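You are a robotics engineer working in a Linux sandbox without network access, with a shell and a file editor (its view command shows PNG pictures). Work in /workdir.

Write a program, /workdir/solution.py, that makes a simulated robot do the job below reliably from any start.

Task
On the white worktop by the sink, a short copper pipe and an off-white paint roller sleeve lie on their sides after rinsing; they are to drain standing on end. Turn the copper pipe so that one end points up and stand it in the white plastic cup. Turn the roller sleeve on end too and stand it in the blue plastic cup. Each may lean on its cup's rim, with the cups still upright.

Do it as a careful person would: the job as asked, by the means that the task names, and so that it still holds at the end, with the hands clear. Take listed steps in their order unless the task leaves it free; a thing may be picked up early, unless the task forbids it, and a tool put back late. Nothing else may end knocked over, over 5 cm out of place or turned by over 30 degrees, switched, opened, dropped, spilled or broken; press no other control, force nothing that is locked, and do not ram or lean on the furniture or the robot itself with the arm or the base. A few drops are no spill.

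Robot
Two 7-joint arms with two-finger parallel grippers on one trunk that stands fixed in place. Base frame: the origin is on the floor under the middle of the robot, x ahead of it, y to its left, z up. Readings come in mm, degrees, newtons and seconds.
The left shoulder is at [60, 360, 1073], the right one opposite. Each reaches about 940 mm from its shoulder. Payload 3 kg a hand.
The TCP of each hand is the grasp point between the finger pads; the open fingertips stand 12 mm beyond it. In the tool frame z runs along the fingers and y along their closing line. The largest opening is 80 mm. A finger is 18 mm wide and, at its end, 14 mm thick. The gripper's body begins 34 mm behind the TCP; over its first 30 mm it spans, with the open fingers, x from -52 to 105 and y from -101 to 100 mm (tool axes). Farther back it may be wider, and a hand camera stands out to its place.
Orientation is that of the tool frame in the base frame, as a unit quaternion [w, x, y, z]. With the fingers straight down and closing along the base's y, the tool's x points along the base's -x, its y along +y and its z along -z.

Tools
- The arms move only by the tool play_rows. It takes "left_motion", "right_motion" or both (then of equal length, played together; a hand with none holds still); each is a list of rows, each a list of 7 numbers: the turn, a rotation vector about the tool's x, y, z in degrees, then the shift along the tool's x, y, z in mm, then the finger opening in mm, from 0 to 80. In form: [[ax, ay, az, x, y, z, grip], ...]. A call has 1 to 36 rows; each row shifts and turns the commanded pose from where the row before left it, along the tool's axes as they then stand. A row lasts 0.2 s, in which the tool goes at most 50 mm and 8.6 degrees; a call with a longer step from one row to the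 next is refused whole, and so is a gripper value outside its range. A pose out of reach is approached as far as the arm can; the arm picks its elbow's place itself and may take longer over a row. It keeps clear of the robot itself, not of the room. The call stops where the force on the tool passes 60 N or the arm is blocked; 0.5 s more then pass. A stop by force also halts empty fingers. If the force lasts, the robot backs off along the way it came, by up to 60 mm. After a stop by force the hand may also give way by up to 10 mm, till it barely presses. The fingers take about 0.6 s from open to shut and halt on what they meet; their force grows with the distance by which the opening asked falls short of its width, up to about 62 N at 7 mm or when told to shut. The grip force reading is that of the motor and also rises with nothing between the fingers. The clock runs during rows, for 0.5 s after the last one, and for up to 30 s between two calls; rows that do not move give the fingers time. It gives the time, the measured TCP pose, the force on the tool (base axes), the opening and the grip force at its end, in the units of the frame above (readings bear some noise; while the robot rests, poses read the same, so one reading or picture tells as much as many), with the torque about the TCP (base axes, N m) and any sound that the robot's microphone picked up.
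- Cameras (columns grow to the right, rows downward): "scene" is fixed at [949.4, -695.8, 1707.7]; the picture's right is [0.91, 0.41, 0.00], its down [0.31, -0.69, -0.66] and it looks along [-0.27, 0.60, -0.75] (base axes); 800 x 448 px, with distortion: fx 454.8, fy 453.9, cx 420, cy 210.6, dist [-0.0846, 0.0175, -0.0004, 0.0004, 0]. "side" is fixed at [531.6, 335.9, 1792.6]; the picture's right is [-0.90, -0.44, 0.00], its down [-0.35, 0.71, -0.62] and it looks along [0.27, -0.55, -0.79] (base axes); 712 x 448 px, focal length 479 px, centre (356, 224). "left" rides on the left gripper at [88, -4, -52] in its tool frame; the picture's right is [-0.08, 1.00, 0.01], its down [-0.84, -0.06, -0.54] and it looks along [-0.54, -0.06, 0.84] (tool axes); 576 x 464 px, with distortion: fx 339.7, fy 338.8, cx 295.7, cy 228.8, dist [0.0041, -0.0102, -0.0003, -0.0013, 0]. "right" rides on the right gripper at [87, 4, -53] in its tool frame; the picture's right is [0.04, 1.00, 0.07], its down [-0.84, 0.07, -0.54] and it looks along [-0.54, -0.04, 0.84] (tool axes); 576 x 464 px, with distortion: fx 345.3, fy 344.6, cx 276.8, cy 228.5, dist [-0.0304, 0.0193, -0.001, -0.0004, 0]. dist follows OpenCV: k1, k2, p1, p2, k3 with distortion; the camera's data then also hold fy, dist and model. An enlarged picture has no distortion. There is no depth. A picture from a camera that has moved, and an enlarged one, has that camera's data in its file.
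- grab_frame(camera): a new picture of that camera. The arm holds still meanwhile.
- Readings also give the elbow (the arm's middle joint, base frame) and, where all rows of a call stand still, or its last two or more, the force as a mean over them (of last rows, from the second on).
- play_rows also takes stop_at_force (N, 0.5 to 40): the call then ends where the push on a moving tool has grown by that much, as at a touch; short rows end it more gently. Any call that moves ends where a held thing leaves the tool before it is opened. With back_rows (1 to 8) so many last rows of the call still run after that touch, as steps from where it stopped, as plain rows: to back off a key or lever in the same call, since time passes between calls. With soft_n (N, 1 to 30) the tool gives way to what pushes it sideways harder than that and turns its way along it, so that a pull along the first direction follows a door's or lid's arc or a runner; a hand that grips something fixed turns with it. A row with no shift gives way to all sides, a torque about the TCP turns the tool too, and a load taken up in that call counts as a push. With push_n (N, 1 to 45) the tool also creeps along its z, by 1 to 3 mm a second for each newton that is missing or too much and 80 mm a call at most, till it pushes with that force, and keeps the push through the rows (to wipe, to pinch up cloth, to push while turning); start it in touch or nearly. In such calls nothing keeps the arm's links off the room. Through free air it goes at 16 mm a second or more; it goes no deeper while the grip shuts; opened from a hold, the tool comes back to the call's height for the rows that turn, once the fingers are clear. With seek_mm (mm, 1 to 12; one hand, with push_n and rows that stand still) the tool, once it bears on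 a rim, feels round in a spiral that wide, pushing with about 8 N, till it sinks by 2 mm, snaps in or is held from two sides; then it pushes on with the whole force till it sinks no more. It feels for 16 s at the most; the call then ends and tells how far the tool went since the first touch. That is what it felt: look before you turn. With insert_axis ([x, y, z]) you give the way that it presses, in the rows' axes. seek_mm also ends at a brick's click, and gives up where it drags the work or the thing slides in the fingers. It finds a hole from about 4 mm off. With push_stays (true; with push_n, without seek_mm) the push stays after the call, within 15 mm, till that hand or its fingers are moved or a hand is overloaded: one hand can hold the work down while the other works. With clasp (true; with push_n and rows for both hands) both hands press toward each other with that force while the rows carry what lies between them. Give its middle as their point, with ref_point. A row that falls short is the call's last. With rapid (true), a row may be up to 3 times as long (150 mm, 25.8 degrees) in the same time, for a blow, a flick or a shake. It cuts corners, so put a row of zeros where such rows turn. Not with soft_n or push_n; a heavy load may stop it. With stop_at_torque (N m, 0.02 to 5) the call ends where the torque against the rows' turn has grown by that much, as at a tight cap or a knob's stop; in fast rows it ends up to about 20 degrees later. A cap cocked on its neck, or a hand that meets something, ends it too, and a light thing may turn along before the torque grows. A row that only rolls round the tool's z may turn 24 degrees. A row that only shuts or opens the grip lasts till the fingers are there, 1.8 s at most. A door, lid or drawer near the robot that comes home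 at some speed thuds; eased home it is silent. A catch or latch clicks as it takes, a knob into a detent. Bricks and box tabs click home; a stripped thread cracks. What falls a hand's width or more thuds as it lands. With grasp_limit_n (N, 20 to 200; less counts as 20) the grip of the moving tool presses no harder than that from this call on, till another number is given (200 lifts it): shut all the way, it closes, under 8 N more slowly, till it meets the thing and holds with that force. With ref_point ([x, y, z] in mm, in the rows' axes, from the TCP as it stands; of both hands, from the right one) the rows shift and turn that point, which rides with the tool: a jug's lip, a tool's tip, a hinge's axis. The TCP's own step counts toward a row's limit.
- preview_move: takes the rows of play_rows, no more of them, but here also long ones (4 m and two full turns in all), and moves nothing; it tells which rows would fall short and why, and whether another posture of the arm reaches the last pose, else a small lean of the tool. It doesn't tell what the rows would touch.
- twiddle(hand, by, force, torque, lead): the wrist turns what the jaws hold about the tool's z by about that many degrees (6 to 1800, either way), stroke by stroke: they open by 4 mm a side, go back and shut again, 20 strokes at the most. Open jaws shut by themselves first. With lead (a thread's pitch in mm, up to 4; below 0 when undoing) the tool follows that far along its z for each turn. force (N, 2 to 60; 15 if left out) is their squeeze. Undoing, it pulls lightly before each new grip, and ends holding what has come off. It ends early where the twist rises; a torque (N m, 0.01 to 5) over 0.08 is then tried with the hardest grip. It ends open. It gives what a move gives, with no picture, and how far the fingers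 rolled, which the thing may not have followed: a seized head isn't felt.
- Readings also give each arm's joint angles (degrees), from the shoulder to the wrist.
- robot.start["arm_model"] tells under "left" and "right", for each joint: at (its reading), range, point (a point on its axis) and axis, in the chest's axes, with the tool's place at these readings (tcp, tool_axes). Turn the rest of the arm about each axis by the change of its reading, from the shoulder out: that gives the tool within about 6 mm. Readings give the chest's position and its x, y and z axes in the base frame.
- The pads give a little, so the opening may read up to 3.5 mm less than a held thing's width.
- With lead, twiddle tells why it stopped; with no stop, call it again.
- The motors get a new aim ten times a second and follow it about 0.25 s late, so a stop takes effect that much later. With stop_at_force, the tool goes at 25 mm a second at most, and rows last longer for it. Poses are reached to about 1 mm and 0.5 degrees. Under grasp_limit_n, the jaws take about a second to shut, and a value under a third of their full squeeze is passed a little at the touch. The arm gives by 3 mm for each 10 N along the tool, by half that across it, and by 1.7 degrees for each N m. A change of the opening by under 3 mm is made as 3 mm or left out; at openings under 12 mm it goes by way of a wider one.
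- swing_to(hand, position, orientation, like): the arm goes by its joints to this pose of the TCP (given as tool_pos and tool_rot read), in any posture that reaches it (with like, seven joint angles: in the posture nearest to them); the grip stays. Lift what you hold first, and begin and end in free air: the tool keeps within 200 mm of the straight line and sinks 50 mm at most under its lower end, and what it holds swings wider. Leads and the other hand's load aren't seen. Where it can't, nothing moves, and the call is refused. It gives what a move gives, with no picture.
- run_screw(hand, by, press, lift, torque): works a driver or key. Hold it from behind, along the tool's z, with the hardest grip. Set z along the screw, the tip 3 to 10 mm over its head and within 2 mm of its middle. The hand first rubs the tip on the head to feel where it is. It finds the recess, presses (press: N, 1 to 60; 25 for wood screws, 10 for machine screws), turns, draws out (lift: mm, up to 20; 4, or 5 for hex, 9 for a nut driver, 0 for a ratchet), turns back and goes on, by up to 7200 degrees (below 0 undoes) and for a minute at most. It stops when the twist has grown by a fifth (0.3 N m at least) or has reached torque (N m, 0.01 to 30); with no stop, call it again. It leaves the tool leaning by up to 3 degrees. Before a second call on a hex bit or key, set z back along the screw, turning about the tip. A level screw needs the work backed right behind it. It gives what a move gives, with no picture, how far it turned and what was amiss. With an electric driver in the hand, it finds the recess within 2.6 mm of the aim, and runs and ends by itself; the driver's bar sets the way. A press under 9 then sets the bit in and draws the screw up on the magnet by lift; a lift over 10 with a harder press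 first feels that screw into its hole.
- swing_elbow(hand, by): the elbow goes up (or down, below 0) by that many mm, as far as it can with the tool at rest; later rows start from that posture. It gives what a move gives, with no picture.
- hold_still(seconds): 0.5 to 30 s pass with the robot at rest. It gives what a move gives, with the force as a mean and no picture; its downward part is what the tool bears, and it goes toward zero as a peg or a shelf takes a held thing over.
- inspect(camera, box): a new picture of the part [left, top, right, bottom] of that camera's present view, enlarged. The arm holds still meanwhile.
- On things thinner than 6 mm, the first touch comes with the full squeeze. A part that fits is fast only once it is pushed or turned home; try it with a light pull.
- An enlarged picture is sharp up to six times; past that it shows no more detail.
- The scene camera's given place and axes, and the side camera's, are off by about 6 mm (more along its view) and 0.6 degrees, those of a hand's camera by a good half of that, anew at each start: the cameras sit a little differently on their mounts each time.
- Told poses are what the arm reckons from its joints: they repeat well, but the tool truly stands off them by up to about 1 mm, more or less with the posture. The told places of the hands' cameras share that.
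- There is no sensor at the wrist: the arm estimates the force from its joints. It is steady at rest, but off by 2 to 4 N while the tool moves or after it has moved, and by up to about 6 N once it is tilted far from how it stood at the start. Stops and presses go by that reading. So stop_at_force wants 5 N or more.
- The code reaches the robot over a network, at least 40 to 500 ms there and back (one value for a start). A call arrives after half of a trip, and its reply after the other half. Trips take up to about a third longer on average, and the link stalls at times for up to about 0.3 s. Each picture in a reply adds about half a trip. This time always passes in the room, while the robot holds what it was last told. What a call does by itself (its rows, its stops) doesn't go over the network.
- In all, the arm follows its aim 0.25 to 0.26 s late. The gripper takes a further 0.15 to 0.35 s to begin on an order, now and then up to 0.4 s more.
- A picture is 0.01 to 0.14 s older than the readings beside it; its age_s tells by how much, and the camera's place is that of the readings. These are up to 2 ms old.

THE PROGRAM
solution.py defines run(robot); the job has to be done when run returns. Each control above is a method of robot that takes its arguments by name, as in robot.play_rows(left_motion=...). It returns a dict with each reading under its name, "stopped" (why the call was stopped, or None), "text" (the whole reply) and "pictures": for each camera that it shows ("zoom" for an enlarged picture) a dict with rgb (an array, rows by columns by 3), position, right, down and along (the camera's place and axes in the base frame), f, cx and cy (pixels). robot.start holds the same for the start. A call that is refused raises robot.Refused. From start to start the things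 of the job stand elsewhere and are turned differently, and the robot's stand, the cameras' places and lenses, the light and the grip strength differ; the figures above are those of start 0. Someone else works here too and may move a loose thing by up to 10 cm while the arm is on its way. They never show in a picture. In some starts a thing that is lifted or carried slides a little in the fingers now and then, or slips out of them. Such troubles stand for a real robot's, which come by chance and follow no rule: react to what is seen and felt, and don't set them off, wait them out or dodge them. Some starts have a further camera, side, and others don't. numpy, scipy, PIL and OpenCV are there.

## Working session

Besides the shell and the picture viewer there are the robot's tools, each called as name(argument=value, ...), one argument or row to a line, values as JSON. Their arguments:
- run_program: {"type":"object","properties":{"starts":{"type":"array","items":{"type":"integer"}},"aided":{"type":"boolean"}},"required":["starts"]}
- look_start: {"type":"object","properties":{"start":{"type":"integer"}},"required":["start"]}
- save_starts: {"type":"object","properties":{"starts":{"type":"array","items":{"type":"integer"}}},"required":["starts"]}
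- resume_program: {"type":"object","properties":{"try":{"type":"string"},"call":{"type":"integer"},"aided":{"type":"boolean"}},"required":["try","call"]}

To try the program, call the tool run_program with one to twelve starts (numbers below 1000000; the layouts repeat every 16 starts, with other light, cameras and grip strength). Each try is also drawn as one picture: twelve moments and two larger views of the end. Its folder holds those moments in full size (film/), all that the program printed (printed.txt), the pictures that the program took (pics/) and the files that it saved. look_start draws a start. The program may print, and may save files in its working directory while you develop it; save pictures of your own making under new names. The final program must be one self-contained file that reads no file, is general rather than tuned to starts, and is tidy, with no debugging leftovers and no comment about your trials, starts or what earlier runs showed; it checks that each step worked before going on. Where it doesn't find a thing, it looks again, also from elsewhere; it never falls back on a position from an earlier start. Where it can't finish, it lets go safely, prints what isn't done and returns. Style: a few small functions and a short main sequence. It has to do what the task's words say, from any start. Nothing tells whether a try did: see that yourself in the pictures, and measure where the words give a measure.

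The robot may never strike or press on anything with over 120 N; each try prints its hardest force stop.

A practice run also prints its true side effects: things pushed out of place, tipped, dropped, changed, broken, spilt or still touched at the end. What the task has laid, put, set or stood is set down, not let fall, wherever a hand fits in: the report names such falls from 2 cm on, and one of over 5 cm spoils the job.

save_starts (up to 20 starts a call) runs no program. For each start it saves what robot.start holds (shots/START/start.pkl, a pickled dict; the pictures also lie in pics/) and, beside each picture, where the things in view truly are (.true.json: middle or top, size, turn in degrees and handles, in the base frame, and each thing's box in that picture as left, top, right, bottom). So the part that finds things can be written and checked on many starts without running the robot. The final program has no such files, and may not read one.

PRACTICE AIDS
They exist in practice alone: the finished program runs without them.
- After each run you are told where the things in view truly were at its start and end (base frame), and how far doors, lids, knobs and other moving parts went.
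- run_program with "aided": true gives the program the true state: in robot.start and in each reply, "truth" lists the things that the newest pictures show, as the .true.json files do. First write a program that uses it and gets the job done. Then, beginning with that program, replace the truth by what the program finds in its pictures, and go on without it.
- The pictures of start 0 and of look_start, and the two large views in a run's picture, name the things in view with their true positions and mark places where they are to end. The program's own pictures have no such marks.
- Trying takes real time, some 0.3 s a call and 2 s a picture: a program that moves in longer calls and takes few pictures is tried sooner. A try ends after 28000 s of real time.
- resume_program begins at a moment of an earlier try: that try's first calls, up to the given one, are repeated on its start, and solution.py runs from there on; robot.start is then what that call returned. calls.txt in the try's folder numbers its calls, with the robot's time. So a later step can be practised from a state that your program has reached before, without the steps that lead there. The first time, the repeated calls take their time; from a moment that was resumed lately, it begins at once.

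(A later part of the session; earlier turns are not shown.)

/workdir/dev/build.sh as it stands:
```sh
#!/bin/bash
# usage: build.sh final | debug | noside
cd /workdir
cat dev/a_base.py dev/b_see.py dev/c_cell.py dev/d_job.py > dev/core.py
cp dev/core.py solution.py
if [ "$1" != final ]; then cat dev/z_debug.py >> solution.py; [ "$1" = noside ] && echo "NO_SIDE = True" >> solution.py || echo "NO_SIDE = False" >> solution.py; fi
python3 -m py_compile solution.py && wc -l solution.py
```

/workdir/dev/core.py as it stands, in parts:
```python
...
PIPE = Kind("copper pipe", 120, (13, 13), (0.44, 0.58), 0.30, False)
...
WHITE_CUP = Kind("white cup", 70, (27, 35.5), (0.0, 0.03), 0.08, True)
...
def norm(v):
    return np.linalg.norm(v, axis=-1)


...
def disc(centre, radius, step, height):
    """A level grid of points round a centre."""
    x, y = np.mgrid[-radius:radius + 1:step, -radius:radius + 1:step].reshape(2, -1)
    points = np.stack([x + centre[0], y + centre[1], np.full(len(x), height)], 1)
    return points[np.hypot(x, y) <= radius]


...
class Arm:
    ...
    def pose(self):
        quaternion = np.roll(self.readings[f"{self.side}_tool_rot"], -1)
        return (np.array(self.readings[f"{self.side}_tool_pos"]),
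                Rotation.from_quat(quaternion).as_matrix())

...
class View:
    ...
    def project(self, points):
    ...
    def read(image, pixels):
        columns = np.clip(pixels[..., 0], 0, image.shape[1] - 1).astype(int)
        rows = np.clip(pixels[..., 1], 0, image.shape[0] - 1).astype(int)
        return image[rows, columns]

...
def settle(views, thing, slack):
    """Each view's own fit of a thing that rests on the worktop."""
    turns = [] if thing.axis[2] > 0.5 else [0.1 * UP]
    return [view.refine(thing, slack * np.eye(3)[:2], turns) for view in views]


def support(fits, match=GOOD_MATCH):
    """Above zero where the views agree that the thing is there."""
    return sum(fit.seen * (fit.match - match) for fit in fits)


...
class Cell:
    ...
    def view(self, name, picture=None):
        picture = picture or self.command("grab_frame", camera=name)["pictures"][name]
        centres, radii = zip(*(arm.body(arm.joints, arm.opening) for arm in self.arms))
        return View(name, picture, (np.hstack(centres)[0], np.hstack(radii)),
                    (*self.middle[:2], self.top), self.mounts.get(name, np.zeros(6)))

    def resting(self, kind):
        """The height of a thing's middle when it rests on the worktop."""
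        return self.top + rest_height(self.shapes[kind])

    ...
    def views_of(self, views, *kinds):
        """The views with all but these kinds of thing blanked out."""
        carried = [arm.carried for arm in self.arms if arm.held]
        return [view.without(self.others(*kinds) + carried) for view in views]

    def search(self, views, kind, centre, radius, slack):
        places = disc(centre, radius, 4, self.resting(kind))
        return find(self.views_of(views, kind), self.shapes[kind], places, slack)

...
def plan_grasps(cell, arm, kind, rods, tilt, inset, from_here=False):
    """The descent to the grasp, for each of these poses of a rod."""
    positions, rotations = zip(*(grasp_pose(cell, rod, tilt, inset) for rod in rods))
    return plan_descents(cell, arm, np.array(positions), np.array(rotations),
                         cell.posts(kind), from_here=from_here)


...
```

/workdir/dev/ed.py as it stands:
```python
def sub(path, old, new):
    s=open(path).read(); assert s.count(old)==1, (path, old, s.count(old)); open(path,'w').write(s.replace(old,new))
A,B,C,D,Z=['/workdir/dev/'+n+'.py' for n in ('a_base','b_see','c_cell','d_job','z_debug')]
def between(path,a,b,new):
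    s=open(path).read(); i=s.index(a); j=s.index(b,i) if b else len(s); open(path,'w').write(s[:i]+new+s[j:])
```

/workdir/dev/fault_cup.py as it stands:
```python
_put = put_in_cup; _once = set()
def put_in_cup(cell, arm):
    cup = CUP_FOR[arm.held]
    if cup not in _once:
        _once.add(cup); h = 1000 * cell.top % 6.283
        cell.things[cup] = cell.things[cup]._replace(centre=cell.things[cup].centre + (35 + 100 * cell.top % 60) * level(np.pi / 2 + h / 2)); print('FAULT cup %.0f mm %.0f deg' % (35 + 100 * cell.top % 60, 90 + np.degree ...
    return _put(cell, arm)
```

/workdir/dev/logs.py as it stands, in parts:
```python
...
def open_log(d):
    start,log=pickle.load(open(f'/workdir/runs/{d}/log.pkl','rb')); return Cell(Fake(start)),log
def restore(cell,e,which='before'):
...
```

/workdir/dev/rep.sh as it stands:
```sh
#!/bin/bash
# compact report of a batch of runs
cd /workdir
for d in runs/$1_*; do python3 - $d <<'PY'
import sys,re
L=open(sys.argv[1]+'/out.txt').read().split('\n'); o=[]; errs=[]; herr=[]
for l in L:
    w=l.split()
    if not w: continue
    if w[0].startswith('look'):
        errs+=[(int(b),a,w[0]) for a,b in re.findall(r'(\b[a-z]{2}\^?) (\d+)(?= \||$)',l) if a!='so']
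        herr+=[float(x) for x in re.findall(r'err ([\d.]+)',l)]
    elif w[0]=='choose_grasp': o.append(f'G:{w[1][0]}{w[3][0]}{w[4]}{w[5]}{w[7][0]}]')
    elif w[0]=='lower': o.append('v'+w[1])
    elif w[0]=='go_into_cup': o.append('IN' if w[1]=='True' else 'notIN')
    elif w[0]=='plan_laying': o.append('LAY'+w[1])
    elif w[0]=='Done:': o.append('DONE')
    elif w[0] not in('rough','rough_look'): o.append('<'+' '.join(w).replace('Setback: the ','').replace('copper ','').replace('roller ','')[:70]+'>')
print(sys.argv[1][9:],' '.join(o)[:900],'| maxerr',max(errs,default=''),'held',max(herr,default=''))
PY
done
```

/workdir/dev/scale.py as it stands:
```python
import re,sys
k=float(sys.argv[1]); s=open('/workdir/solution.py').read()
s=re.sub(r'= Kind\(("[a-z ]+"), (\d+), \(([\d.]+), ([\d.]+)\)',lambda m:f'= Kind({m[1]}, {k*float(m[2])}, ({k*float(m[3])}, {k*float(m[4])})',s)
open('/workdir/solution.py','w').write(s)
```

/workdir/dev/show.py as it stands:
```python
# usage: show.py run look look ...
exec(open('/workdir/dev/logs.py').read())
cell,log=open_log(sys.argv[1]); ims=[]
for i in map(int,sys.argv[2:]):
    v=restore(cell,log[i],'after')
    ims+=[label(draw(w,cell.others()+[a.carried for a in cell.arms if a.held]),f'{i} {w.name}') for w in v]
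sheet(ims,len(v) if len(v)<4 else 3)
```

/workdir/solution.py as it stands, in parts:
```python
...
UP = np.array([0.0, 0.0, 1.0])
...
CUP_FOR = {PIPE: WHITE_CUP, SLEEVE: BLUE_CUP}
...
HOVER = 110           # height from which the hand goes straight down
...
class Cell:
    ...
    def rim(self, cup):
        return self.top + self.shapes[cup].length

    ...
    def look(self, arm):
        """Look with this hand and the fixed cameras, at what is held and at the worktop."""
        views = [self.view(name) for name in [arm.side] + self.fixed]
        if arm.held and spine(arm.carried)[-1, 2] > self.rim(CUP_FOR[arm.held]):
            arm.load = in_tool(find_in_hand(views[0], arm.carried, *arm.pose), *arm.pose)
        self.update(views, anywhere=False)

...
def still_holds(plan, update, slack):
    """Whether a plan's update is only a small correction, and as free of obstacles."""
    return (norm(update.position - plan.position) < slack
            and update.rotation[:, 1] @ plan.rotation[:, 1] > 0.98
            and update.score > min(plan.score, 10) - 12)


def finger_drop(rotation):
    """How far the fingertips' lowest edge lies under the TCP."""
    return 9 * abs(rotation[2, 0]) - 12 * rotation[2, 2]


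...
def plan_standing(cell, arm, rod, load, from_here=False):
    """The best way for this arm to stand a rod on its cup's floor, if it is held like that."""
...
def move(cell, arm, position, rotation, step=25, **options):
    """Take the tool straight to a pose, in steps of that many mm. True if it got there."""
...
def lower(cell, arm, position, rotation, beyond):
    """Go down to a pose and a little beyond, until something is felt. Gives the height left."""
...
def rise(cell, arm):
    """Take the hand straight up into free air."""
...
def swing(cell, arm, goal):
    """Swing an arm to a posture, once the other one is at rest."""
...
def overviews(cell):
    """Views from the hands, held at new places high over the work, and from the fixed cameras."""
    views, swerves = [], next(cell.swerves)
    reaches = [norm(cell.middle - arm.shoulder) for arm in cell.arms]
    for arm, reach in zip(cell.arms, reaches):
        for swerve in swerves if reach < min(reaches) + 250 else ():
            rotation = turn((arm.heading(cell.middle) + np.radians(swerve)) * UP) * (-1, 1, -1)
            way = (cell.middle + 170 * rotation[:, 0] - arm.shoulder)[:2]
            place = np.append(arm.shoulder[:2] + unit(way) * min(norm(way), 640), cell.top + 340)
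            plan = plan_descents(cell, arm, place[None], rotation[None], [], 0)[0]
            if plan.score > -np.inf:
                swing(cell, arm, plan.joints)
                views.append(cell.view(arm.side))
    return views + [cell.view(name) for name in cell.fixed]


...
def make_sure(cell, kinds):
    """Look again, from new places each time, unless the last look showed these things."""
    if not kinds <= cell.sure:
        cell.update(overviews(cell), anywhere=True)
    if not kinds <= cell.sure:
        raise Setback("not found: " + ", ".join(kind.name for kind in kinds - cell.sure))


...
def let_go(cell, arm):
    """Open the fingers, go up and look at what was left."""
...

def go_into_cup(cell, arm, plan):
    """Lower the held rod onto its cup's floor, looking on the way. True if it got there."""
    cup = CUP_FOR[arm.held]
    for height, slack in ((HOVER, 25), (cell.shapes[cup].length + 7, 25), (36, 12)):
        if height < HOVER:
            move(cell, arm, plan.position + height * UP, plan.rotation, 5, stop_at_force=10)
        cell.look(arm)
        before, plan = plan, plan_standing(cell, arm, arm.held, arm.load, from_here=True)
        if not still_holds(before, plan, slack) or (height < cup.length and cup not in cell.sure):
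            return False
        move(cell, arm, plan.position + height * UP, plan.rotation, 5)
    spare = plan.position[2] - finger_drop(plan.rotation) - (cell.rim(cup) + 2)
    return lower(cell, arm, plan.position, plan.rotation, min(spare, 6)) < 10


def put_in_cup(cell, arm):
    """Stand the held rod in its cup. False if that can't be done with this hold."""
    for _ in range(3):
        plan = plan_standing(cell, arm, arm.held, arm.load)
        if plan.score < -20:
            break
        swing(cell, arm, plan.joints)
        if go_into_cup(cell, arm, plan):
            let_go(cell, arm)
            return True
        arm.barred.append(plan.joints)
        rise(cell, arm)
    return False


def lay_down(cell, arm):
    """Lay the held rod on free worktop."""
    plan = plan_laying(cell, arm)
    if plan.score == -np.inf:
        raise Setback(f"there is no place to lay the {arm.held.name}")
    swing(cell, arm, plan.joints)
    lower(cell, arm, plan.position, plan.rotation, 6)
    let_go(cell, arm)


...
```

View /workdir/pics/a.png

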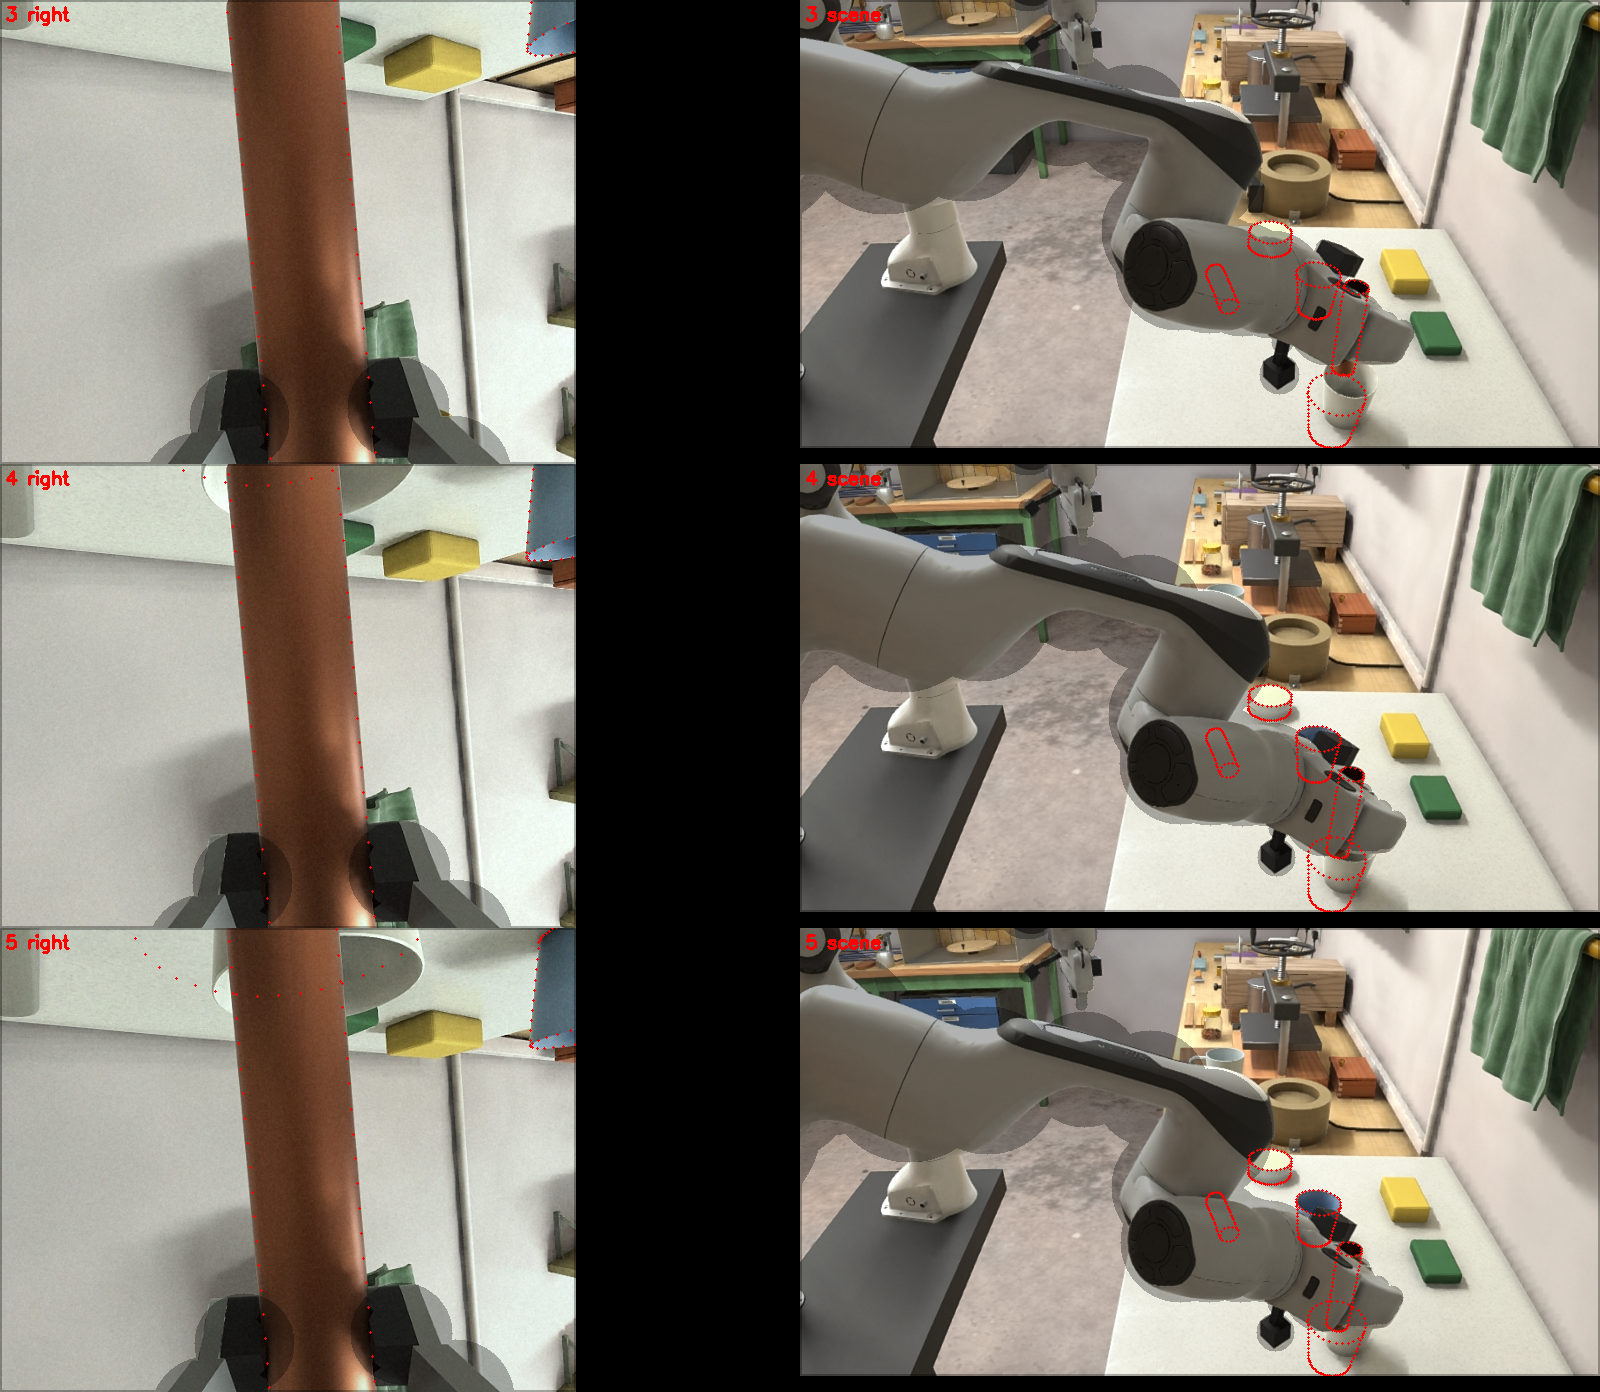

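```bash
cd /workdir && cat > dev/t12.py <<'E'
exec(open('/workdir/dev/logs.py').read())
for run,looks in (('018_start36',(2,3,4,5,6,7,9,10,16,17,18)),('018_start19',range(2,12))):
    cell,log=open_log(run)
    for i in looks:
        v=restore(cell,log[i]); k=WHITE_CUP
        tr=np.array(log[i]['truth'][k.name]['centre'])
        known=cell.things[k]
        vs=cell.views_of(v,k)
        f0=settle(vs,known,5); ft=settle(vs,known._replace(centre=np.append(tr[:2],cell.resting(k))),5); fm=cell.search(v,k,known.centre,132,5)
        sh=lambda fs:' '.join(f'{f.view.name[:2]}:{f.match:.2f}/{f.seen:.2f}/{norm((f.thing.centre-tr)[:2]):.0f}' for f in fs)+f' S{support(fs):.2f}'
        print(run,i,'known',sh(f0),'| true',sh(ft),'| search',sh(fm))
E
python3 dev/t12.py
```

```text
018_start36 2 known ri:0.25/0.15/5 sc:0.48/1.00/3 S0.15 | true ri:0.29/0.14/1 sc:0.50/1.00/1 S0.18 | search ri:0.25/0.15/4 sc:0.50/1.00/1 S0.17
018_start36 3 known ri:0.00/0.00/38 sc:0.07/0.84/38 S-0.21 | true ri:0.00/0.00/0 sc:0.44/0.85/1 S0.10 | search ri:0.00/0.00/1 sc:0.44/0.85/1 S0.10
018_start36 4 known ri:0.02/0.05/33 sc:0.07/0.67/42 S-0.18 | true ri:0.11/0.12/3 sc:0.34/0.50/0 S-0.01 | search ri:0.11/0.12/3 sc:0.35/0.52/1 S-0.01
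018_start36 5 known ri:0.04/0.12/39 sc:0.05/0.58/35 S-0.19 | true ri:0.24/0.30/2 sc:0.27/0.30/1 S-0.04 | search ri:0.24/0.30/2 sc:0.17/0.41/9 S-0.09
018_start36 6 known ri:0.00/0.00/41 sc:0.08/0.85/38 S-0.21 | true ri:0.00/0.00/0 sc:0.43/0.85/0 S0.10 | search ri:0.00/0.00/2 sc:0.43/0.85/0 S0.10
018_start36 7 known ri:0.03/0.03/43 sc:0.06/0.76/44 S-0.21 | true ri:0.22/0.08/2 sc:0.30/0.59/1 S-0.02 | search ri:0.22/0.08/1 sc:0.30/0.59/1 S-0.02
018_start36 9 known ri:0.00/0.00/54 sc:0.03/0.70/60 S-0.20 | true ri:0.05/0.01/5 sc:0.38/0.69/2 S0.04 | search ri:0.07/0.04/9 sc:0.38/0.69/2 S0.03
018_start36 10 known ri:0.01/0.04/55 sc:0.06/0.39/57 S-0.12 | true ri:0.16/0.27/2 sc:0.25/0.26/5 S-0.06 | search ri:0.09/0.05/49 sc:0.22/0.17/58 S-0.03
018_start36 16 known ri:0.13/0.05/1 sc:0.43/0.94/2 S0.10 | true ri:0.13/0.05/1 sc:0.43/0.94/2 S0.10 | search ri:0.13/0.05/1 sc:0.43/0.94/2 S0.10
018_start36 17 known ri:0.37/0.15/2 sc:0.46/0.90/2 S0.13 | true ri:0.37/0.15/1 sc:0.46/0.90/2 S0.13 | search ri:0.37/0.15/2 sc:0.46/0.90/2 S0.13
018_start36 18 known ri:0.39/0.51/2 sc:0.34/0.66/1 S0.05 | true ri:0.39/0.51/2 sc:0.34/0.66/2 S0.05 | search ri:0.06/0.13/77 sc:0.14/0.37/77 S-0.10
018_start19 2 known ri:0.00/0.00/3 sc:0.43/1.00/4 S0.11 | true ri:0.00/0.00/0 sc:0.42/1.00/4 S0.10 | search ri:0.00/0.00/3 sc:0.42/1.00/4 S0.10
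018_start19 3 known ri:0.04/0.17/41 sc:0.07/0.43/44 S-0.16 | true ri:0.12/0.07/3 sc:0.03/0.05/6 S-0.03 | search ri:0.00/0.00/107 sc:0.23/0.82/109 S-0.07
018_start19 4 known ri:0.03/0.18/42 sc:0.09/0.19/38 S-0.10 | true ri:0.36/0.25/4 sc:0.00/0.00/0 S0.01 | search ri:0.00/0.00/110 sc:0.24/0.72/109 S-0.05
018_start19 5 known ri:0.05/0.29/45 sc:0.09/0.17/41 S-0.12 | true ri:0.38/0.24/3 sc:0.00/0.00/0 S0.01 | search ri:0.00/0.00/111 sc:0.24/0.70/109 S-0.06
018_start19 6 known ri:0.04/0.16/44 sc:0.07/0.41/41 S-0.15 | true ri:0.12/0.08/3 sc:0.02/0.04/4 S-0.03 | search ri:0.00/0.00/107 sc:0.17/0.82/105 S-0.12
018_start19 7 known ri:0.03/0.18/41 sc:0.08/0.17/37 S-0.09 | true ri:0.35/0.25/3 sc:0.00/0.00/0 S0.01 | search ri:0.00/0.00/86 sc:0.17/0.61/88 S-0.09
018_start19 8 known ri:0.06/0.36/49 sc:0.09/0.15/43 S-0.13 | true ri:0.38/0.23/2 sc:0.00/0.00/0 S0.01 | search ri:0.00/0.00/117 sc:0.17/0.46/119 S-0.07
018_start19 9 known ri:0.05/0.17/44 sc:0.11/0.35/37 S-0.12 | true ri:0.12/0.08/4 sc:0.04/0.06/10 S-0.03 | search ri:0.00/0.00/108 sc:0.23/0.80/108 S-0.07
018_start19 10 known ri:0.03/0.23/49 sc:0.08/0.29/49 S-0.14 | true ri:0.33/0.22/3 sc:0.00/0.00/0 S0.00 | search ri:0.00/0.00/111 sc:0.25/0.72/110 S-0.05
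018_start19 11 known ri:0.06/0.29/49 sc:0.08/0.13/42 S-0.11 | true ri:0.36/0.23/2 sc:0.00/0.00/0 S0.01 | search ri:0.00/0.00/109 sc:0.26/0.70/111 S-0.04
```

```bash
cd /workdir && python3 - <<'E'
import glob,re
for d in sorted(glob.glob('runs/01[4-8]_*')):
    try: L=open(d+'/out.txt').read().split('\n')
    except: continue
    o=[];cur=[];cup=None
    for l in L:
        w=l.split()
        if not w: continue
        if w[0]=='choose_grasp': cup='wh' if w[1]=='copper' else 'bl'; cur=[]
        if w[0].startswith('look') and 'held' in l:
            m=re.search(cup+r'(\??) (\d+)',l); cur.append(m[1] or '+')
        if w[0]=='go_into_cup': o.append(cup+''.join(cur)+w[1][0]); cur=[]
    print(d[5:],' '.join(o))
E
```

```text
014_start16 wh++++T bl+++?F bl+++T
014_start17 wh++++T bl++++T
014_start18 wh++++T bl++++T
014_start19 
014_start20 wh+++?F wh++?F wh++?F wh+++?F wh++?F wh++?F wh+++?F wh++?F wh++?F wh?++?F wh++?F wh++?F wh+++?F wh++?F wh++?F wh+++?F wh++?F wh++?F wh+++?F wh++?F wh++?F bl++++T
014_start21 wh++++T bl+?++T
014_start22 wh++++T bl++++T
014_start23 wh++++T bl++++T
015_start19 wh++++T bl++++T
015_start20 wh++++T bl++++T
015_start23 wh++++T bl++++T
015_start24 wh++++T bl++++T
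015_start25 wh++++T bl++++T
015_start26 wh++++T bl++++T
015_start27 wh++++T bl++++T
015_start28 wh++++T bl++++T
017_start29 wh++++T bl++++T
017_start30 wh++++T bl++++T
017_start300005 wh++?+T bl++++T
017_start31 wh++++T bl++++T
017_start32 wh++++T bl++++T
017_start34 wh++++T bl++++T
017_start35 wh++++T bl++++T
017_start900011 wh++++T bl++++T
018_start19 wh+???F wh???F wh???F wh+?++T bl+?+F bl+++T
018_start36 wh+???F wh???F wh???F wh++++T bl++F bl+++T
018_start40 wh?+F wh+++T bl++F bl+++T
018_start44 wh++F wh+++T bl++F bl+++T
```

```bash
cd /workdir && python3 - <<'E'
exec(open('dev/ed.py').read())
sub(D,'''    reaches = [norm(cell.middle - arm.shoulder) for arm in cell.arms]
    for arm, reach in zip(cell.arms, reaches):
''','''    arms = [arm for arm in cell.arms if arm.held] or cell.arms
    reaches = [norm(cell.middle - arm.shoulder) for arm in arms]
    for arm, reach in zip(arms, reaches):
''')
between(D,'def go_into_cup','def lay_down','''def go_into_cup(cell, arm, plan):
    """Lower the held rod onto its cup's floor, looking on the way. True if it got there."""
    cup, misses = CUP_FOR[arm.held], 0
    over_rim = cell.shapes[cup].length + 7
    for height, slack, may_miss in ((HOVER, 25, 1), (over_rim, 25, 1), (36, 12, 0)):
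        if height < HOVER:
            move(cell, arm, plan.position + height * UP, plan.rotation, 5, stop_at_force=10)
        cell.look(arm)
        misses = 0 if cup in cell.sure else misses + 1
        before, plan = plan, plan_standing(cell, arm, arm.held, arm.load, from_here=True)
        if misses > may_miss or not still_holds(before, plan, slack):
            return False
        move(cell, arm, plan.position + height * UP, plan.rotation, 5)
    spare = plan.position[2] - finger_drop(plan.rotation) - (cell.rim(cup) + 2)
    return lower(cell, arm, plan.position, plan.rotation, min(spare, 6)) < 10


def put_in_cup(cell, arm):
    """Stand the held rod in its cup. False if that can't be done with this hold."""
    for _ in range(3):
        plan = plan_standing(cell, arm, arm.held, arm.load)
        if plan.score < -20:
            break
        swing(cell, arm, plan.joints)
        if go_into_cup(cell, arm, plan):
            let_go(cell, arm)
            return True
        arm.barred.append(plan.joints)
        rise(cell, arm)
        make_sure(cell, {CUP_FOR[arm.held]})
    return False


''')
E
bash dev/build.sh noside && cat dev/fault_cup.py >> solution.py && python3 dev/scale.py 0.95 && python3 -m py_compile solution.py
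```

```text
1078 solution.py
```

run_program(
  starts=[19,36],
  aided=true,
)

```text
start 19: the program ran to its end; ended at 274 s after 191 calls; force stops 0; side effects: none; picture: runs/019_start19/film.png
truly, at the start (base frame, mm): copper ferrule pipe middle [388.0, -600.0, 914.0], turned 178.0 degrees; white mixing cup middle [569.0, -877.0, 936.0], turned -172.0 degrees; mini roller sleeve middle [648.0, -374.0, 917.0], turned 51.0 degrees; blue mixing cup middle [476.0, -695.0, 936.0], turned -109.0 degrees
truly, at the end (base frame, mm): copper ferrule pipe middle [571.0, -879.0, 965.0], turned 41.0 degrees; white mixing cup middle [570.0, -877.0, 936.0], turned -172.0 degrees; mini roller sleeve middle [478.0, -696.0, 955.0], turned -119.0 degrees; blue mixing cup middle [476.0, -695.0, 936.0], turned -109.0 degrees
truly, parts that move: brush sink cupboard door turns from 0 (shut) to 94 (open) degrees: 0 at the start, 0 to 0 on the way, 0 at the end; tap spout turns from 0 (shut) to 60 (open) degrees: 0 at the start, 0 to 0 on the way, 0 at the end; tap lever turns from 0 (shut) to 40 (open) degrees: -0 at the start, -0 to -0 on the way, -0 at the end; hide glue heater switch turns from 0 (shut) to 90 (open) degrees: 0 at the start, 0 to 0 on the way, 0 at the end

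start 36: the program ran to its end; ended at 194 s after 116 calls; force stops 0; side effects: none; picture: runs/019_start36/film.png
truly, at the start (base frame, mm): copper ferrule pipe middle [668.0, -174.0, 931.0], turned 113.0 degrees; white mixing cup middle [842.0, -255.0, 953.0], turned 61.0 degrees; mini roller sleeve middle [693.0, 14.0, 934.0], turned 102.0 degrees; blue mixing cup middle [847.0, -26.0, 953.0], turned 72.0 degrees; open soap paste tin middle [798.0, 176.0, 933.0], turned -150.0 degrees
truly, at the end (base frame, mm): copper ferrule pipe middle [842.0, -255.0, 982.0], turned 139.0 degrees; white mixing cup middle [842.0, -256.0, 953.0], turned 61.0 degrees; mini roller sleeve middle [848.0, -26.0, 972.0], turned -170.0 degrees; blue mixing cup middle [846.0, -27.0, 953.0], turned 72.0 degrees; green nest box roof middle [302.0, -800.0, 1125.0], turned to -0.0 degrees (shut 0.0, open 100.0); green nest box middle [302.0, -798.0, 1038.0], turned 174.0 degrees; copper hide glue kettle middle [647.0, 491.0, 898.0], turned 106.0 degrees; red nest box roof middle [123.0, -789.0, 1125.0], turned to -0.0 degrees (shut 0.0, open 100.0)
truly, parts that move: green nest box roof turns from 0 (shut) to 100 (open) degrees: -0 at the start, -0 to -0 on the way, -0 at the end; red nest box roof turns from 0 (shut) to 100 (open) degrees: -0 at the start, -0 to -0 on the way, -0 at the end; brush sink cupboard door turns from 0 (shut) to 94 (open) degrees: 0 at the start, 0 to 0 on the way, 0 at the end; tap spout turns from 0 (shut) to 60 (open) degrees: 0 at the start, 0 to 0 on the way, 0 at the end; hide glue heater switch turns from 0 (shut) to 90 (open) degrees: 0 at the start, 0 to 0 on the way, 0 at the end
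```

```bash
cd /workdir && bash dev/rep.sh 019; cut -c1-170 runs/019_start19/out.txt | sed -n 9,60p
```

```text
start19 G:cr8[40,T] <pipe, or something beside it, has moved> G:cr7[40,T] <pipe, or something beside it, has moved> G:cr13[30,T] v-4.6 <FAULT cup 88 mm 108 deg> notIN notIN notIN LAY47 v0.4 G:cr27[40,T] v-1.8 v0.7 IN G:rr25[40,T] v-2.2 <FAULT cup 89 mm 165 deg> notIN v1.0 IN DONE DONE <cpu 85> | maxerr (7, 'ro', 'look24') held 3.9
start36 G:cr23[30,T] v-3.5 <FAULT cup 78 mm 193 deg> notIN v-2.2 IN G:rl28[35,T] v-2.1 <FAULT cup 68 mm 255 deg> notIN v0.1 IN DONE DONE <cpu 68> | maxerr (7, 'co^', 'look7') held 2.0
  choose_grasp copper pipe right 8 [40, 19.0, True] [-41. -39.  -3. 169.  55.  29.  94.] (1s)
   look0 48.9 bl 1 | so 805,-450 | wh 3 | co 2 | ro 3
Setback: the copper pipe, or something beside it, has moved
   look1 50.7 bl 1 | so 805,-450 | wh 3 | co 1 | ro 3
  choose_grasp copper pipe right 7 [40, 19.0, True] [-40. -40.  -3. 170.  54.  29.  95.] (1s)
   look2 54.7 bl 1 | so 805,-450 | wh 3 | co 2 | ro 3
   look3 56.9 bl 1 | so 805,-450 | wh 3 | co 1 | ro 3
Setback: the copper pipe, or something beside it, has moved
   look4 59.4 bl 1 | so 805,-450 | wh 3 | co 2 | ro 3
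  choose_grasp copper pipe right 13 [30, 19.0, True] [-18.  -8.  -7. 132. -13.  84. -19.] (1s)
   look5 65.9 bl 1 | so 5 | wh 3 | co 1 | ro? 3
   look6 68.1 bl 1 | so 5 | wh 3 | co 1 | ro 5
  lower -4.6 top 3.9 (0s)
   look7 80.2 bl 2 | so 4 | wh 4 | ro? 5 | held (33,23) 30deg sq1.03 err 2.4 tilt 0/0
FAULT cup 88 mm 108 deg
   look8 85.3 bl? 2 | so 1 | wh? 84 | ro 1 | held (33,23) 30deg sq1.03 err 2.6 tilt 90/90
   look9 89.1 bl? 2 | so 1 | wh? 84 | ro 1 | held (33,23) 30deg sq1.03 err 3.1 tilt 90/90
  go_into_cup False score 24 [ -56.    5.    7.  118.   79.   44. -108.] (2s)
   look10 96.3 bl 1 | so 2 | wh 2 | ro 1 | held (33,23) 30deg sq1.03 err 2.3 tilt 30/30
   look11 101.7 bl 2 | so 1 | wh? 2 | ro 6 | held (33,23) 30deg sq1.03 err 3.5 tilt 90/90
   look12 105.6 bl 2 | so 1 | wh? 2 | ro 6 | held (33,23) 29deg sq1.03 err 3.1 tilt 89/90
  go_into_cup False score 24 [-41.  15.  -2. 106.  91.  13. -98.] (2s)
   look13 117.0 bl 2 | so 3 | wh 2 | ro 2 | held (33,23) 29deg sq1.03 err 2.2 tilt 29/30
   look14 121.2 bl 2 | so 1 | wh? 2 | ro 3 | held (33,23) 30deg sq1.03 err 2.6 tilt 89/91
   look15 125.1 bl 3 | so 1 | wh? 2 | ro 3 | held (33,23) 30deg sq1.03 err 3.0 tilt 90/90
  go_into_cup False score 24 [ -54.   17.    2.  103.   77.   44. -104.] (2s)
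   look16 138.1 bl 2 | so 2 | wh 2 | ro 2 | held (33,23) 30deg sq1.03 err 1.4 tilt 30/30
  plan_laying 47 [ 451.6 -518.   919.2] (2s)
  lower 0.4 top 1.3 (0s)
   look17 154.1 bl 2 | so 1 | wh 4 | ro? 2 | co 2
  choose_grasp copper pipe right 27 [40, 19.0, True] [ -3.  -0.  -8. 125. -25.  88. -32.] (2s)
   look18 158.7 bl 2 | so 1 | wh 4 | ro? 2 | co 2
   look19 161.3 bl 2 | so 1 | wh 3 | ro? 2 | co 2
  lower -1.8 top 1.3 (0s)
   look20 173.5 bl 2 | so 1 | wh 4 | ro? 2 | held (29,29) 40deg sq1.03 err 2.1 tilt 0/0
   look21 180.2 bl 2 | so 1 | wh? 4 | ro 4 | held (29,29) 40deg sq1.03 err 2.4 tilt 90/90
   look22 184.5 bl 3 | so 1 | wh 4 | ro 6 | held (29,29) 40deg sq1.03 err 1.7 tilt 90/90
   look23 189.3 bl? 3 | so 1 | wh 3 | ro 3 | held (29,29) 40deg sq1.03 err 2.4 tilt 90/90
  lower 0.7 top 1.5 (0s)
  go_into_cup True score 29 [-30.  15. -14. 114.  18.   2. -14.] (4s)
   look24 201.2 bl 2 | so 1 | wh 3 | ro 7 | co^ 1
  choose_grasp roller sleeve right 25 [40, 13, True] [-27.   1.  14. 129.  55.  45.  76.] (1s)
   look25 208.1 bl 2 | so 1 | wh 3 | ro 2 | co^ 4
   look26 210.5 bl 2 | so 3 | wh 3 | ro 2 | co^ 4
  lower -2.2 top 1.5 (0s)
   look27 222.4 bl 2 | so 3 | wh 3 | co^ 3 | held (28,26) 40deg sq0.64 err 2.8 tilt 0/1
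FAULT cup 89 mm 165 deg
   look28 231.3 bl? 88 | so 1 | wh 3 | co^ 3 | held (28,26) 40deg sq0.64 err 2.2 tilt 89/90
   look29 235.4 bl 2 | so 1 | wh 3 | co^ 3 | held (28,26) 40deg sq0.64 err 3.0 tilt 90/90
  go_into_cup False score 23 [ -64.  -18.    3.  140.   56.   70. -116.] (3s)
   look30 239.9 bl 2 | so 1 | wh 3 | co^ 2 | held (28,26) 40deg sq0.64 err 3.7 tilt 90/90
   look31 244.1 bl 3 | so 1 | wh 3 | co^ 1 | held (28,26) 40deg sq0.64 err 3.0 tilt 90/90
```

```bash
cd /workdir && sed -i "s/^for run,looks in .*/for run,looks in (('019_start19',(8,9,11,12,14,15,21,22,23)),):/" dev/t12.py && python3 dev/t12.py; python3 dev/show.py 019_start19 9 12 15
cat > dev/t13.py <<'E'
exec(open('/workdir/dev/logs.py').read())
cell,log=open_log('019_start19')
for i in (0,2,3):
    v=restore(cell,log[i],'after'); arm=cell.arms[1]
    rod=cell.things[PIPE]; rod=rod._replace(axis=rod.axis*np.sign(rod.axis@arm.pose[1][:,0]))
    [p]=plan_grasps(cell,arm,PIPE,[rod],40,19,from_here=True)
    print(i,p.score,p.position,arm.pose[0],np.degrees(arm.joints),p.joints is not None and np.degrees(p.joints))
print(np.degrees(arm.low),np.degrees(arm.high))
E
python3 dev/t13.py
```

```text
019_start19 8 known ri:0.00/0.00/84 sc:0.00/0.00/84 S0.00 | true ri:0.33/0.14/4 sc:0.17/0.16/9 S-0.02 | search ri:0.00/0.00/84 sc:0.22/0.42/88 S-0.04
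019_start19 9 known ri:0.08/0.13/83 sc:0.00/0.00/84 S-0.03 | true ri:0.50/0.36/4 sc:0.26/0.40/4 S0.04 | search ri:0.00/0.00/106 sc:0.22/0.29/107 S-0.03
019_start19 11 known ri:0.00/0.00/2 sc:0.00/0.00/2 S0.00 | true ri:0.00/0.00/0 sc:0.00/0.00/0 S0.00 | search ri:0.00/0.00/108 sc:0.22/0.76/108 S-0.07
019_start19 12 known ri:0.22/0.13/5 sc:0.00/0.00/2 S-0.01 | true ri:0.22/0.13/5 sc:0.00/0.00/0 S-0.01 | search ri:0.00/0.00/109 sc:0.22/0.68/109 S-0.07
019_start19 14 known ri:0.00/0.00/2 sc:0.00/0.00/2 S0.00 | true ri:0.00/0.00/0 sc:0.00/0.00/0 S0.00 | search ri:0.00/0.00/132 sc:0.13/0.80/133 S-0.15
019_start19 15 known ri:0.00/0.14/5 sc:0.00/0.00/2 S-0.05 | true ri:0.00/0.14/5 sc:0.00/0.00/0 S-0.05 | search ri:0.00/0.32/123 sc:0.16/0.69/127 S-0.21
019_start19 21 known ri:0.21/0.14/3 sc:0.20/0.45/4 S-0.07 | true ri:0.21/0.14/3 sc:0.20/0.43/2 S-0.06 | search ri:0.00/0.00/107 sc:0.19/1.00/107 S-0.13
019_start19 22 known ri:0.39/0.23/3 sc:0.22/0.28/8 S-0.01 | true ri:0.39/0.23/3 sc:0.22/0.28/8 S-0.01 | search ri:0.00/0.00/107 sc:0.21/0.80/106 S-0.09
019_start19 23 known ri:0.41/0.56/3 sc:0.25/0.12/3 S0.04 | true ri:0.41/0.56/3 sc:0.25/0.12/3 S0.04 | search ri:0.00/0.00/98 sc:0.18/0.68/104 S-0.09
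0 -inf [ 346.98 -596.87  921.89] [ 346.4 -600.9 1031.9] [-40.9 -39.1  -3.1 169.1  54.1  29.3  94.6] False
2 5.938810377438543 [ 347.35 -597.26  921.89] [ 347.6 -596.6 1032. ] [-40.6 -39.6  -2.6 169.5  54.3  29.1  95.1] [-33.83 -40.31 -10.06 170.33  47.61  25.86  99.15]
3 -inf [ 309.59 -559.94  921.89] [ 347.4 -597.3  959.6] [-27.8 -26.3 -11.9 168.6  77.5  18.6  70.5] False
[-164.  -99. -164.    6. -164.  -33. -209.] [164.  99. 164. 174. 164. 179. 119.]
```

View /workdir/pics/a.png

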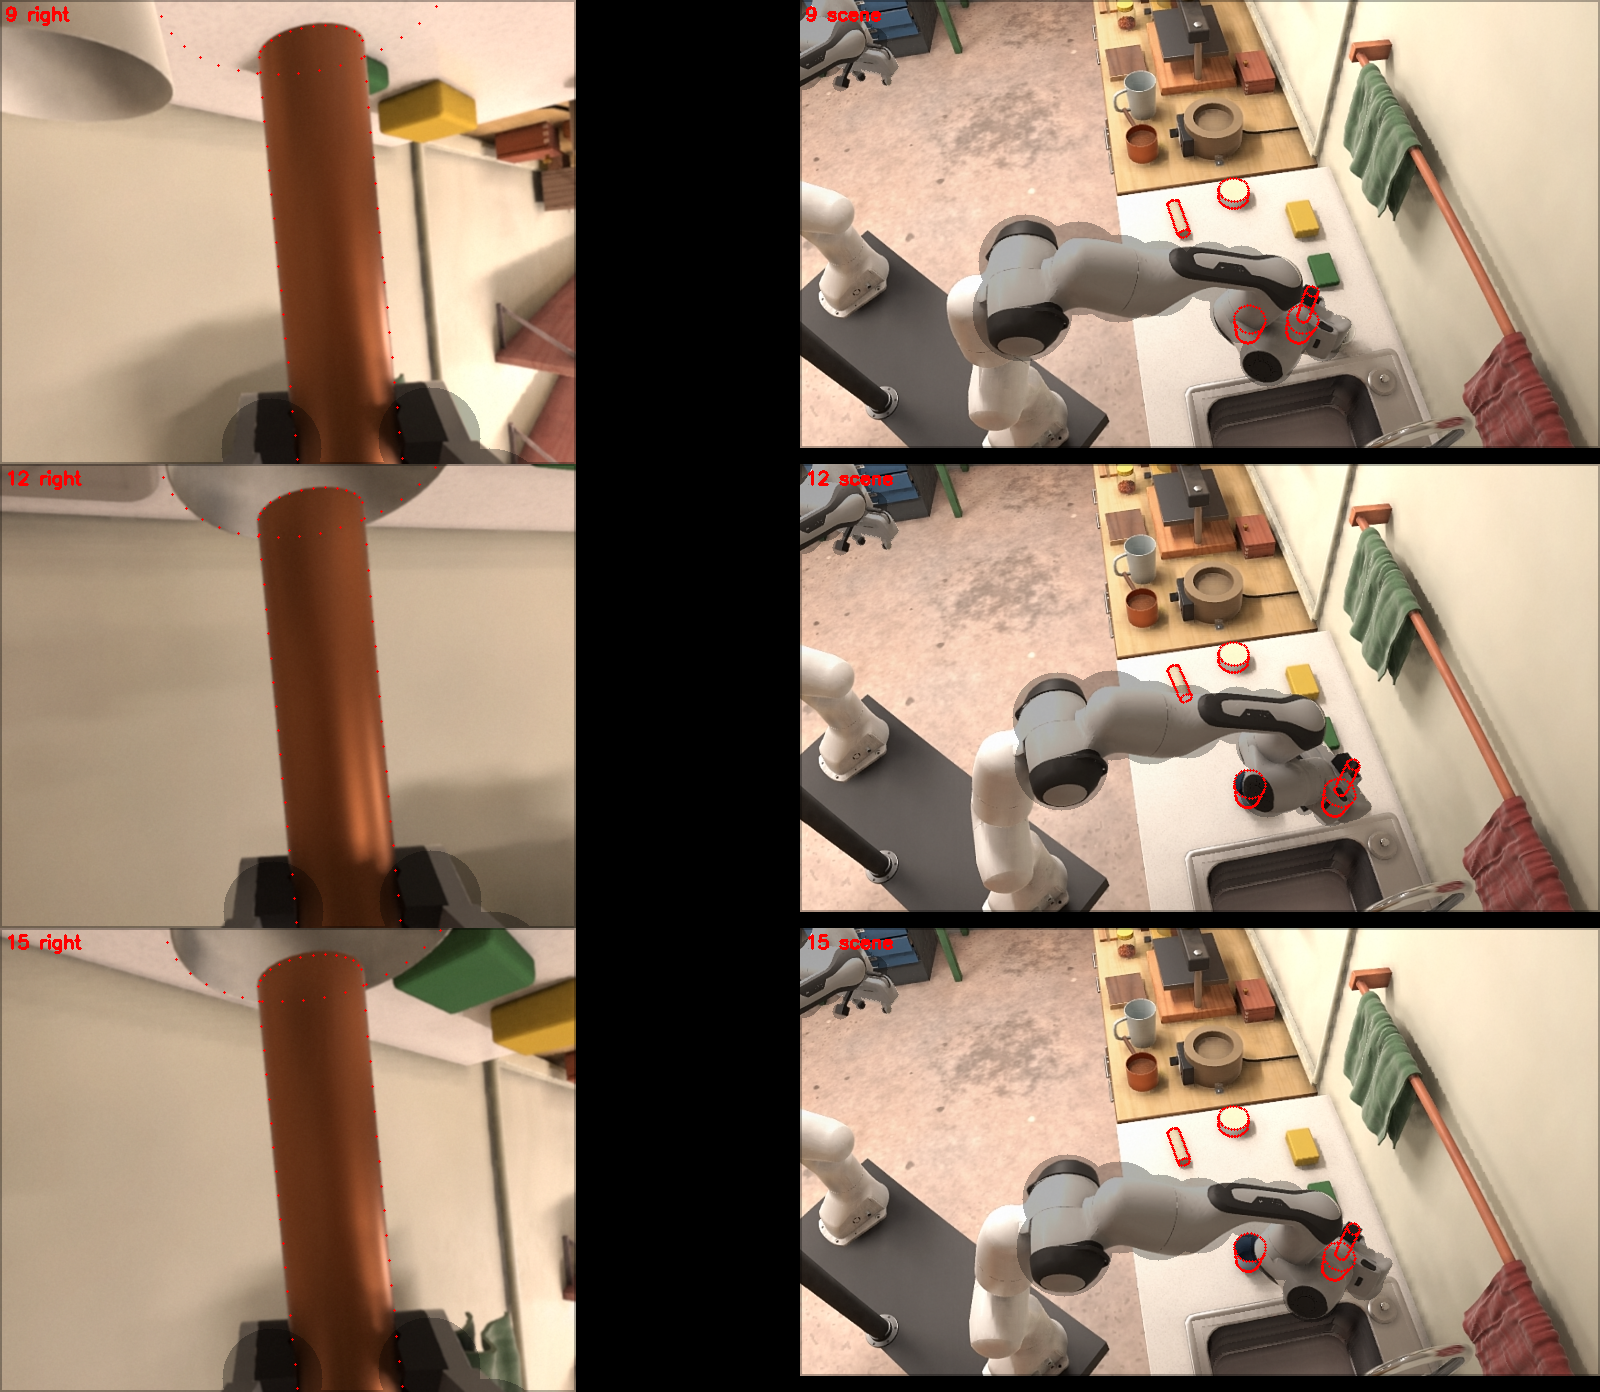

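```bash
cd /workdir && cat > dev/t14.py <<'E'
exec(open('/workdir/dev/logs.py').read())
for run in sys.argv[1:]:
    cell,log=open_log(run); o={}
    for i,e in enumerate(log):
        for v in restore(cell,e):
            if v.name not in('left','right'): continue
            r,g,b=np.log(v.picture['rgb'].astype(np.float32)+10).transpose(2,0,1); t=cv2.GaussianBlur(np.dstack([r-g,(r+g)/2-b]),(0,0),1.2)
            px=v.project(disc(cell.middle,240,12,cell.top)); ok=v.read(v.free,px)>0
            m=(t-v.tint)[0,0]
            o.setdefault(v.name,[]).append(f'{i}:{ok.sum()}({100*m[0]:.0f},{100*m[1]:.0f})')
    for k in o: print(run,k,' '.join(o[k]))
E
python3 dev/t14.py 019_start19 017_start300005 015_start20 017_start31 015_start26
```

```text
019_start19 right 0:531(12,15) 1:569(12,15) 2:527(12,14) 3:276(12,14) 4:521(12,14) 5:183(13,15) 6:81(15,18) 7:191(13,16) 8:195(14,20) 9:285(13,16) 10:1257(13,16) 11:0(13,24) 12:0(13,23) 13:1257(13,16) 13:1257(13,17) 14:46(13,31) 15:114(-10,31) 16:1257(13,16) 16:1257(13,16) 17:394(13,15) 18:332(13,16) 19:193(14,18) 20:328(13,16) 21:0(13,24) 22:0(13,23) 23:10(13,23) 24:0(13,23) 25:109(12,15) 26:43(13,15) 27:94(13,15) 28:965(12,16) 29:1036(12,15) 30:572(13,16) 31:639(13,16) 32:686(6,12) 33:621(13,16) 34:1257(13,15) 34:1257(13,15)
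017_start300005 right 0:408(17,24) 1:247(18,25) 2:412(17,24) 3:1257(16,23) 4:405(17,24) 5:245(18,25) 6:404(17,25) 7:30(8,16) 8:126(15,25) 9:236(16,28) 10:130(16,26) 11:1257(16,23) 11:1257(16,23) 19:1257(16,23) 19:1257(16,23)
017_start300005 left 3:1257(5,13) 11:1257(6,13) 11:1257(6,13) 12:525(6,13) 13:264(6,13) 14:516(6,13) 15:66(6,17) 16:132(5,17) 17:197(-4,8) 18:110(7,18) 19:1257(6,12) 19:1257(5,12)
015_start20 right 0:388(7,10) 1:217(7,11) 2:387(7,11) 3:4(9,13) 4:47(7,11) 5:89(6,11) 6:37(7,11) 7:1257(6,9) 15:1257(6,9) 15:1257(6,9)
015_start20 left 7:1255(9,15) 8:625(10,15) 9:312(10,15) 10:606(10,16) 11:157(11,18) 12:212(10,18) 13:271(10,17) 14:196(11,19) 15:1252(9,15) 15:1257(9,15)
017_start31 right 0:574(0,18) 1:297(1,19) 2:571(0,18) 3:626(0,19) 4:336(0,19) 5:606(0,19) 6:1257(-0,18) 7:614(0,19) 8:332(0,19) 9:604(0,19) 10:1257(-0,18) 10:1257(-0,18) 11:626(0,19) 12:341(0,19) 13:623(0,19) 14:8(0,32) 15:35(-40,30) 16:67(-34,28) 17:35(-40,30) 18:614(-1,18) 19:322(-1,18) 20:584(-0,18) 21:200(-1,19) 22:268(-1,18) 23:332(-1,18) 24:271(-0,19) 25:1257(-0,18) 25:1257(-0,18)
017_start31 left 6:1257(2,7) 10:1257(2,7) 10:1257(2,7) 25:1257(2,7) 25:1257(2,7)
015_start26 right 0:448(2,10) 1:212(3,11) 2:448(2,10) 3:277(2,11) 4:143(3,12) 5:268(3,11) 6:16(6,14) 7:44(-27,19) 8:75(1,11) 9:46(-27,19) 17:1257(2,10)
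015_start26 left 10:676(2,9) 11:369(2,8) 12:667(2,9) 13:390(2,9) 14:458(1,9) 15:531(-12,8) 16:444(2,9) 17:1257(1,8)
```

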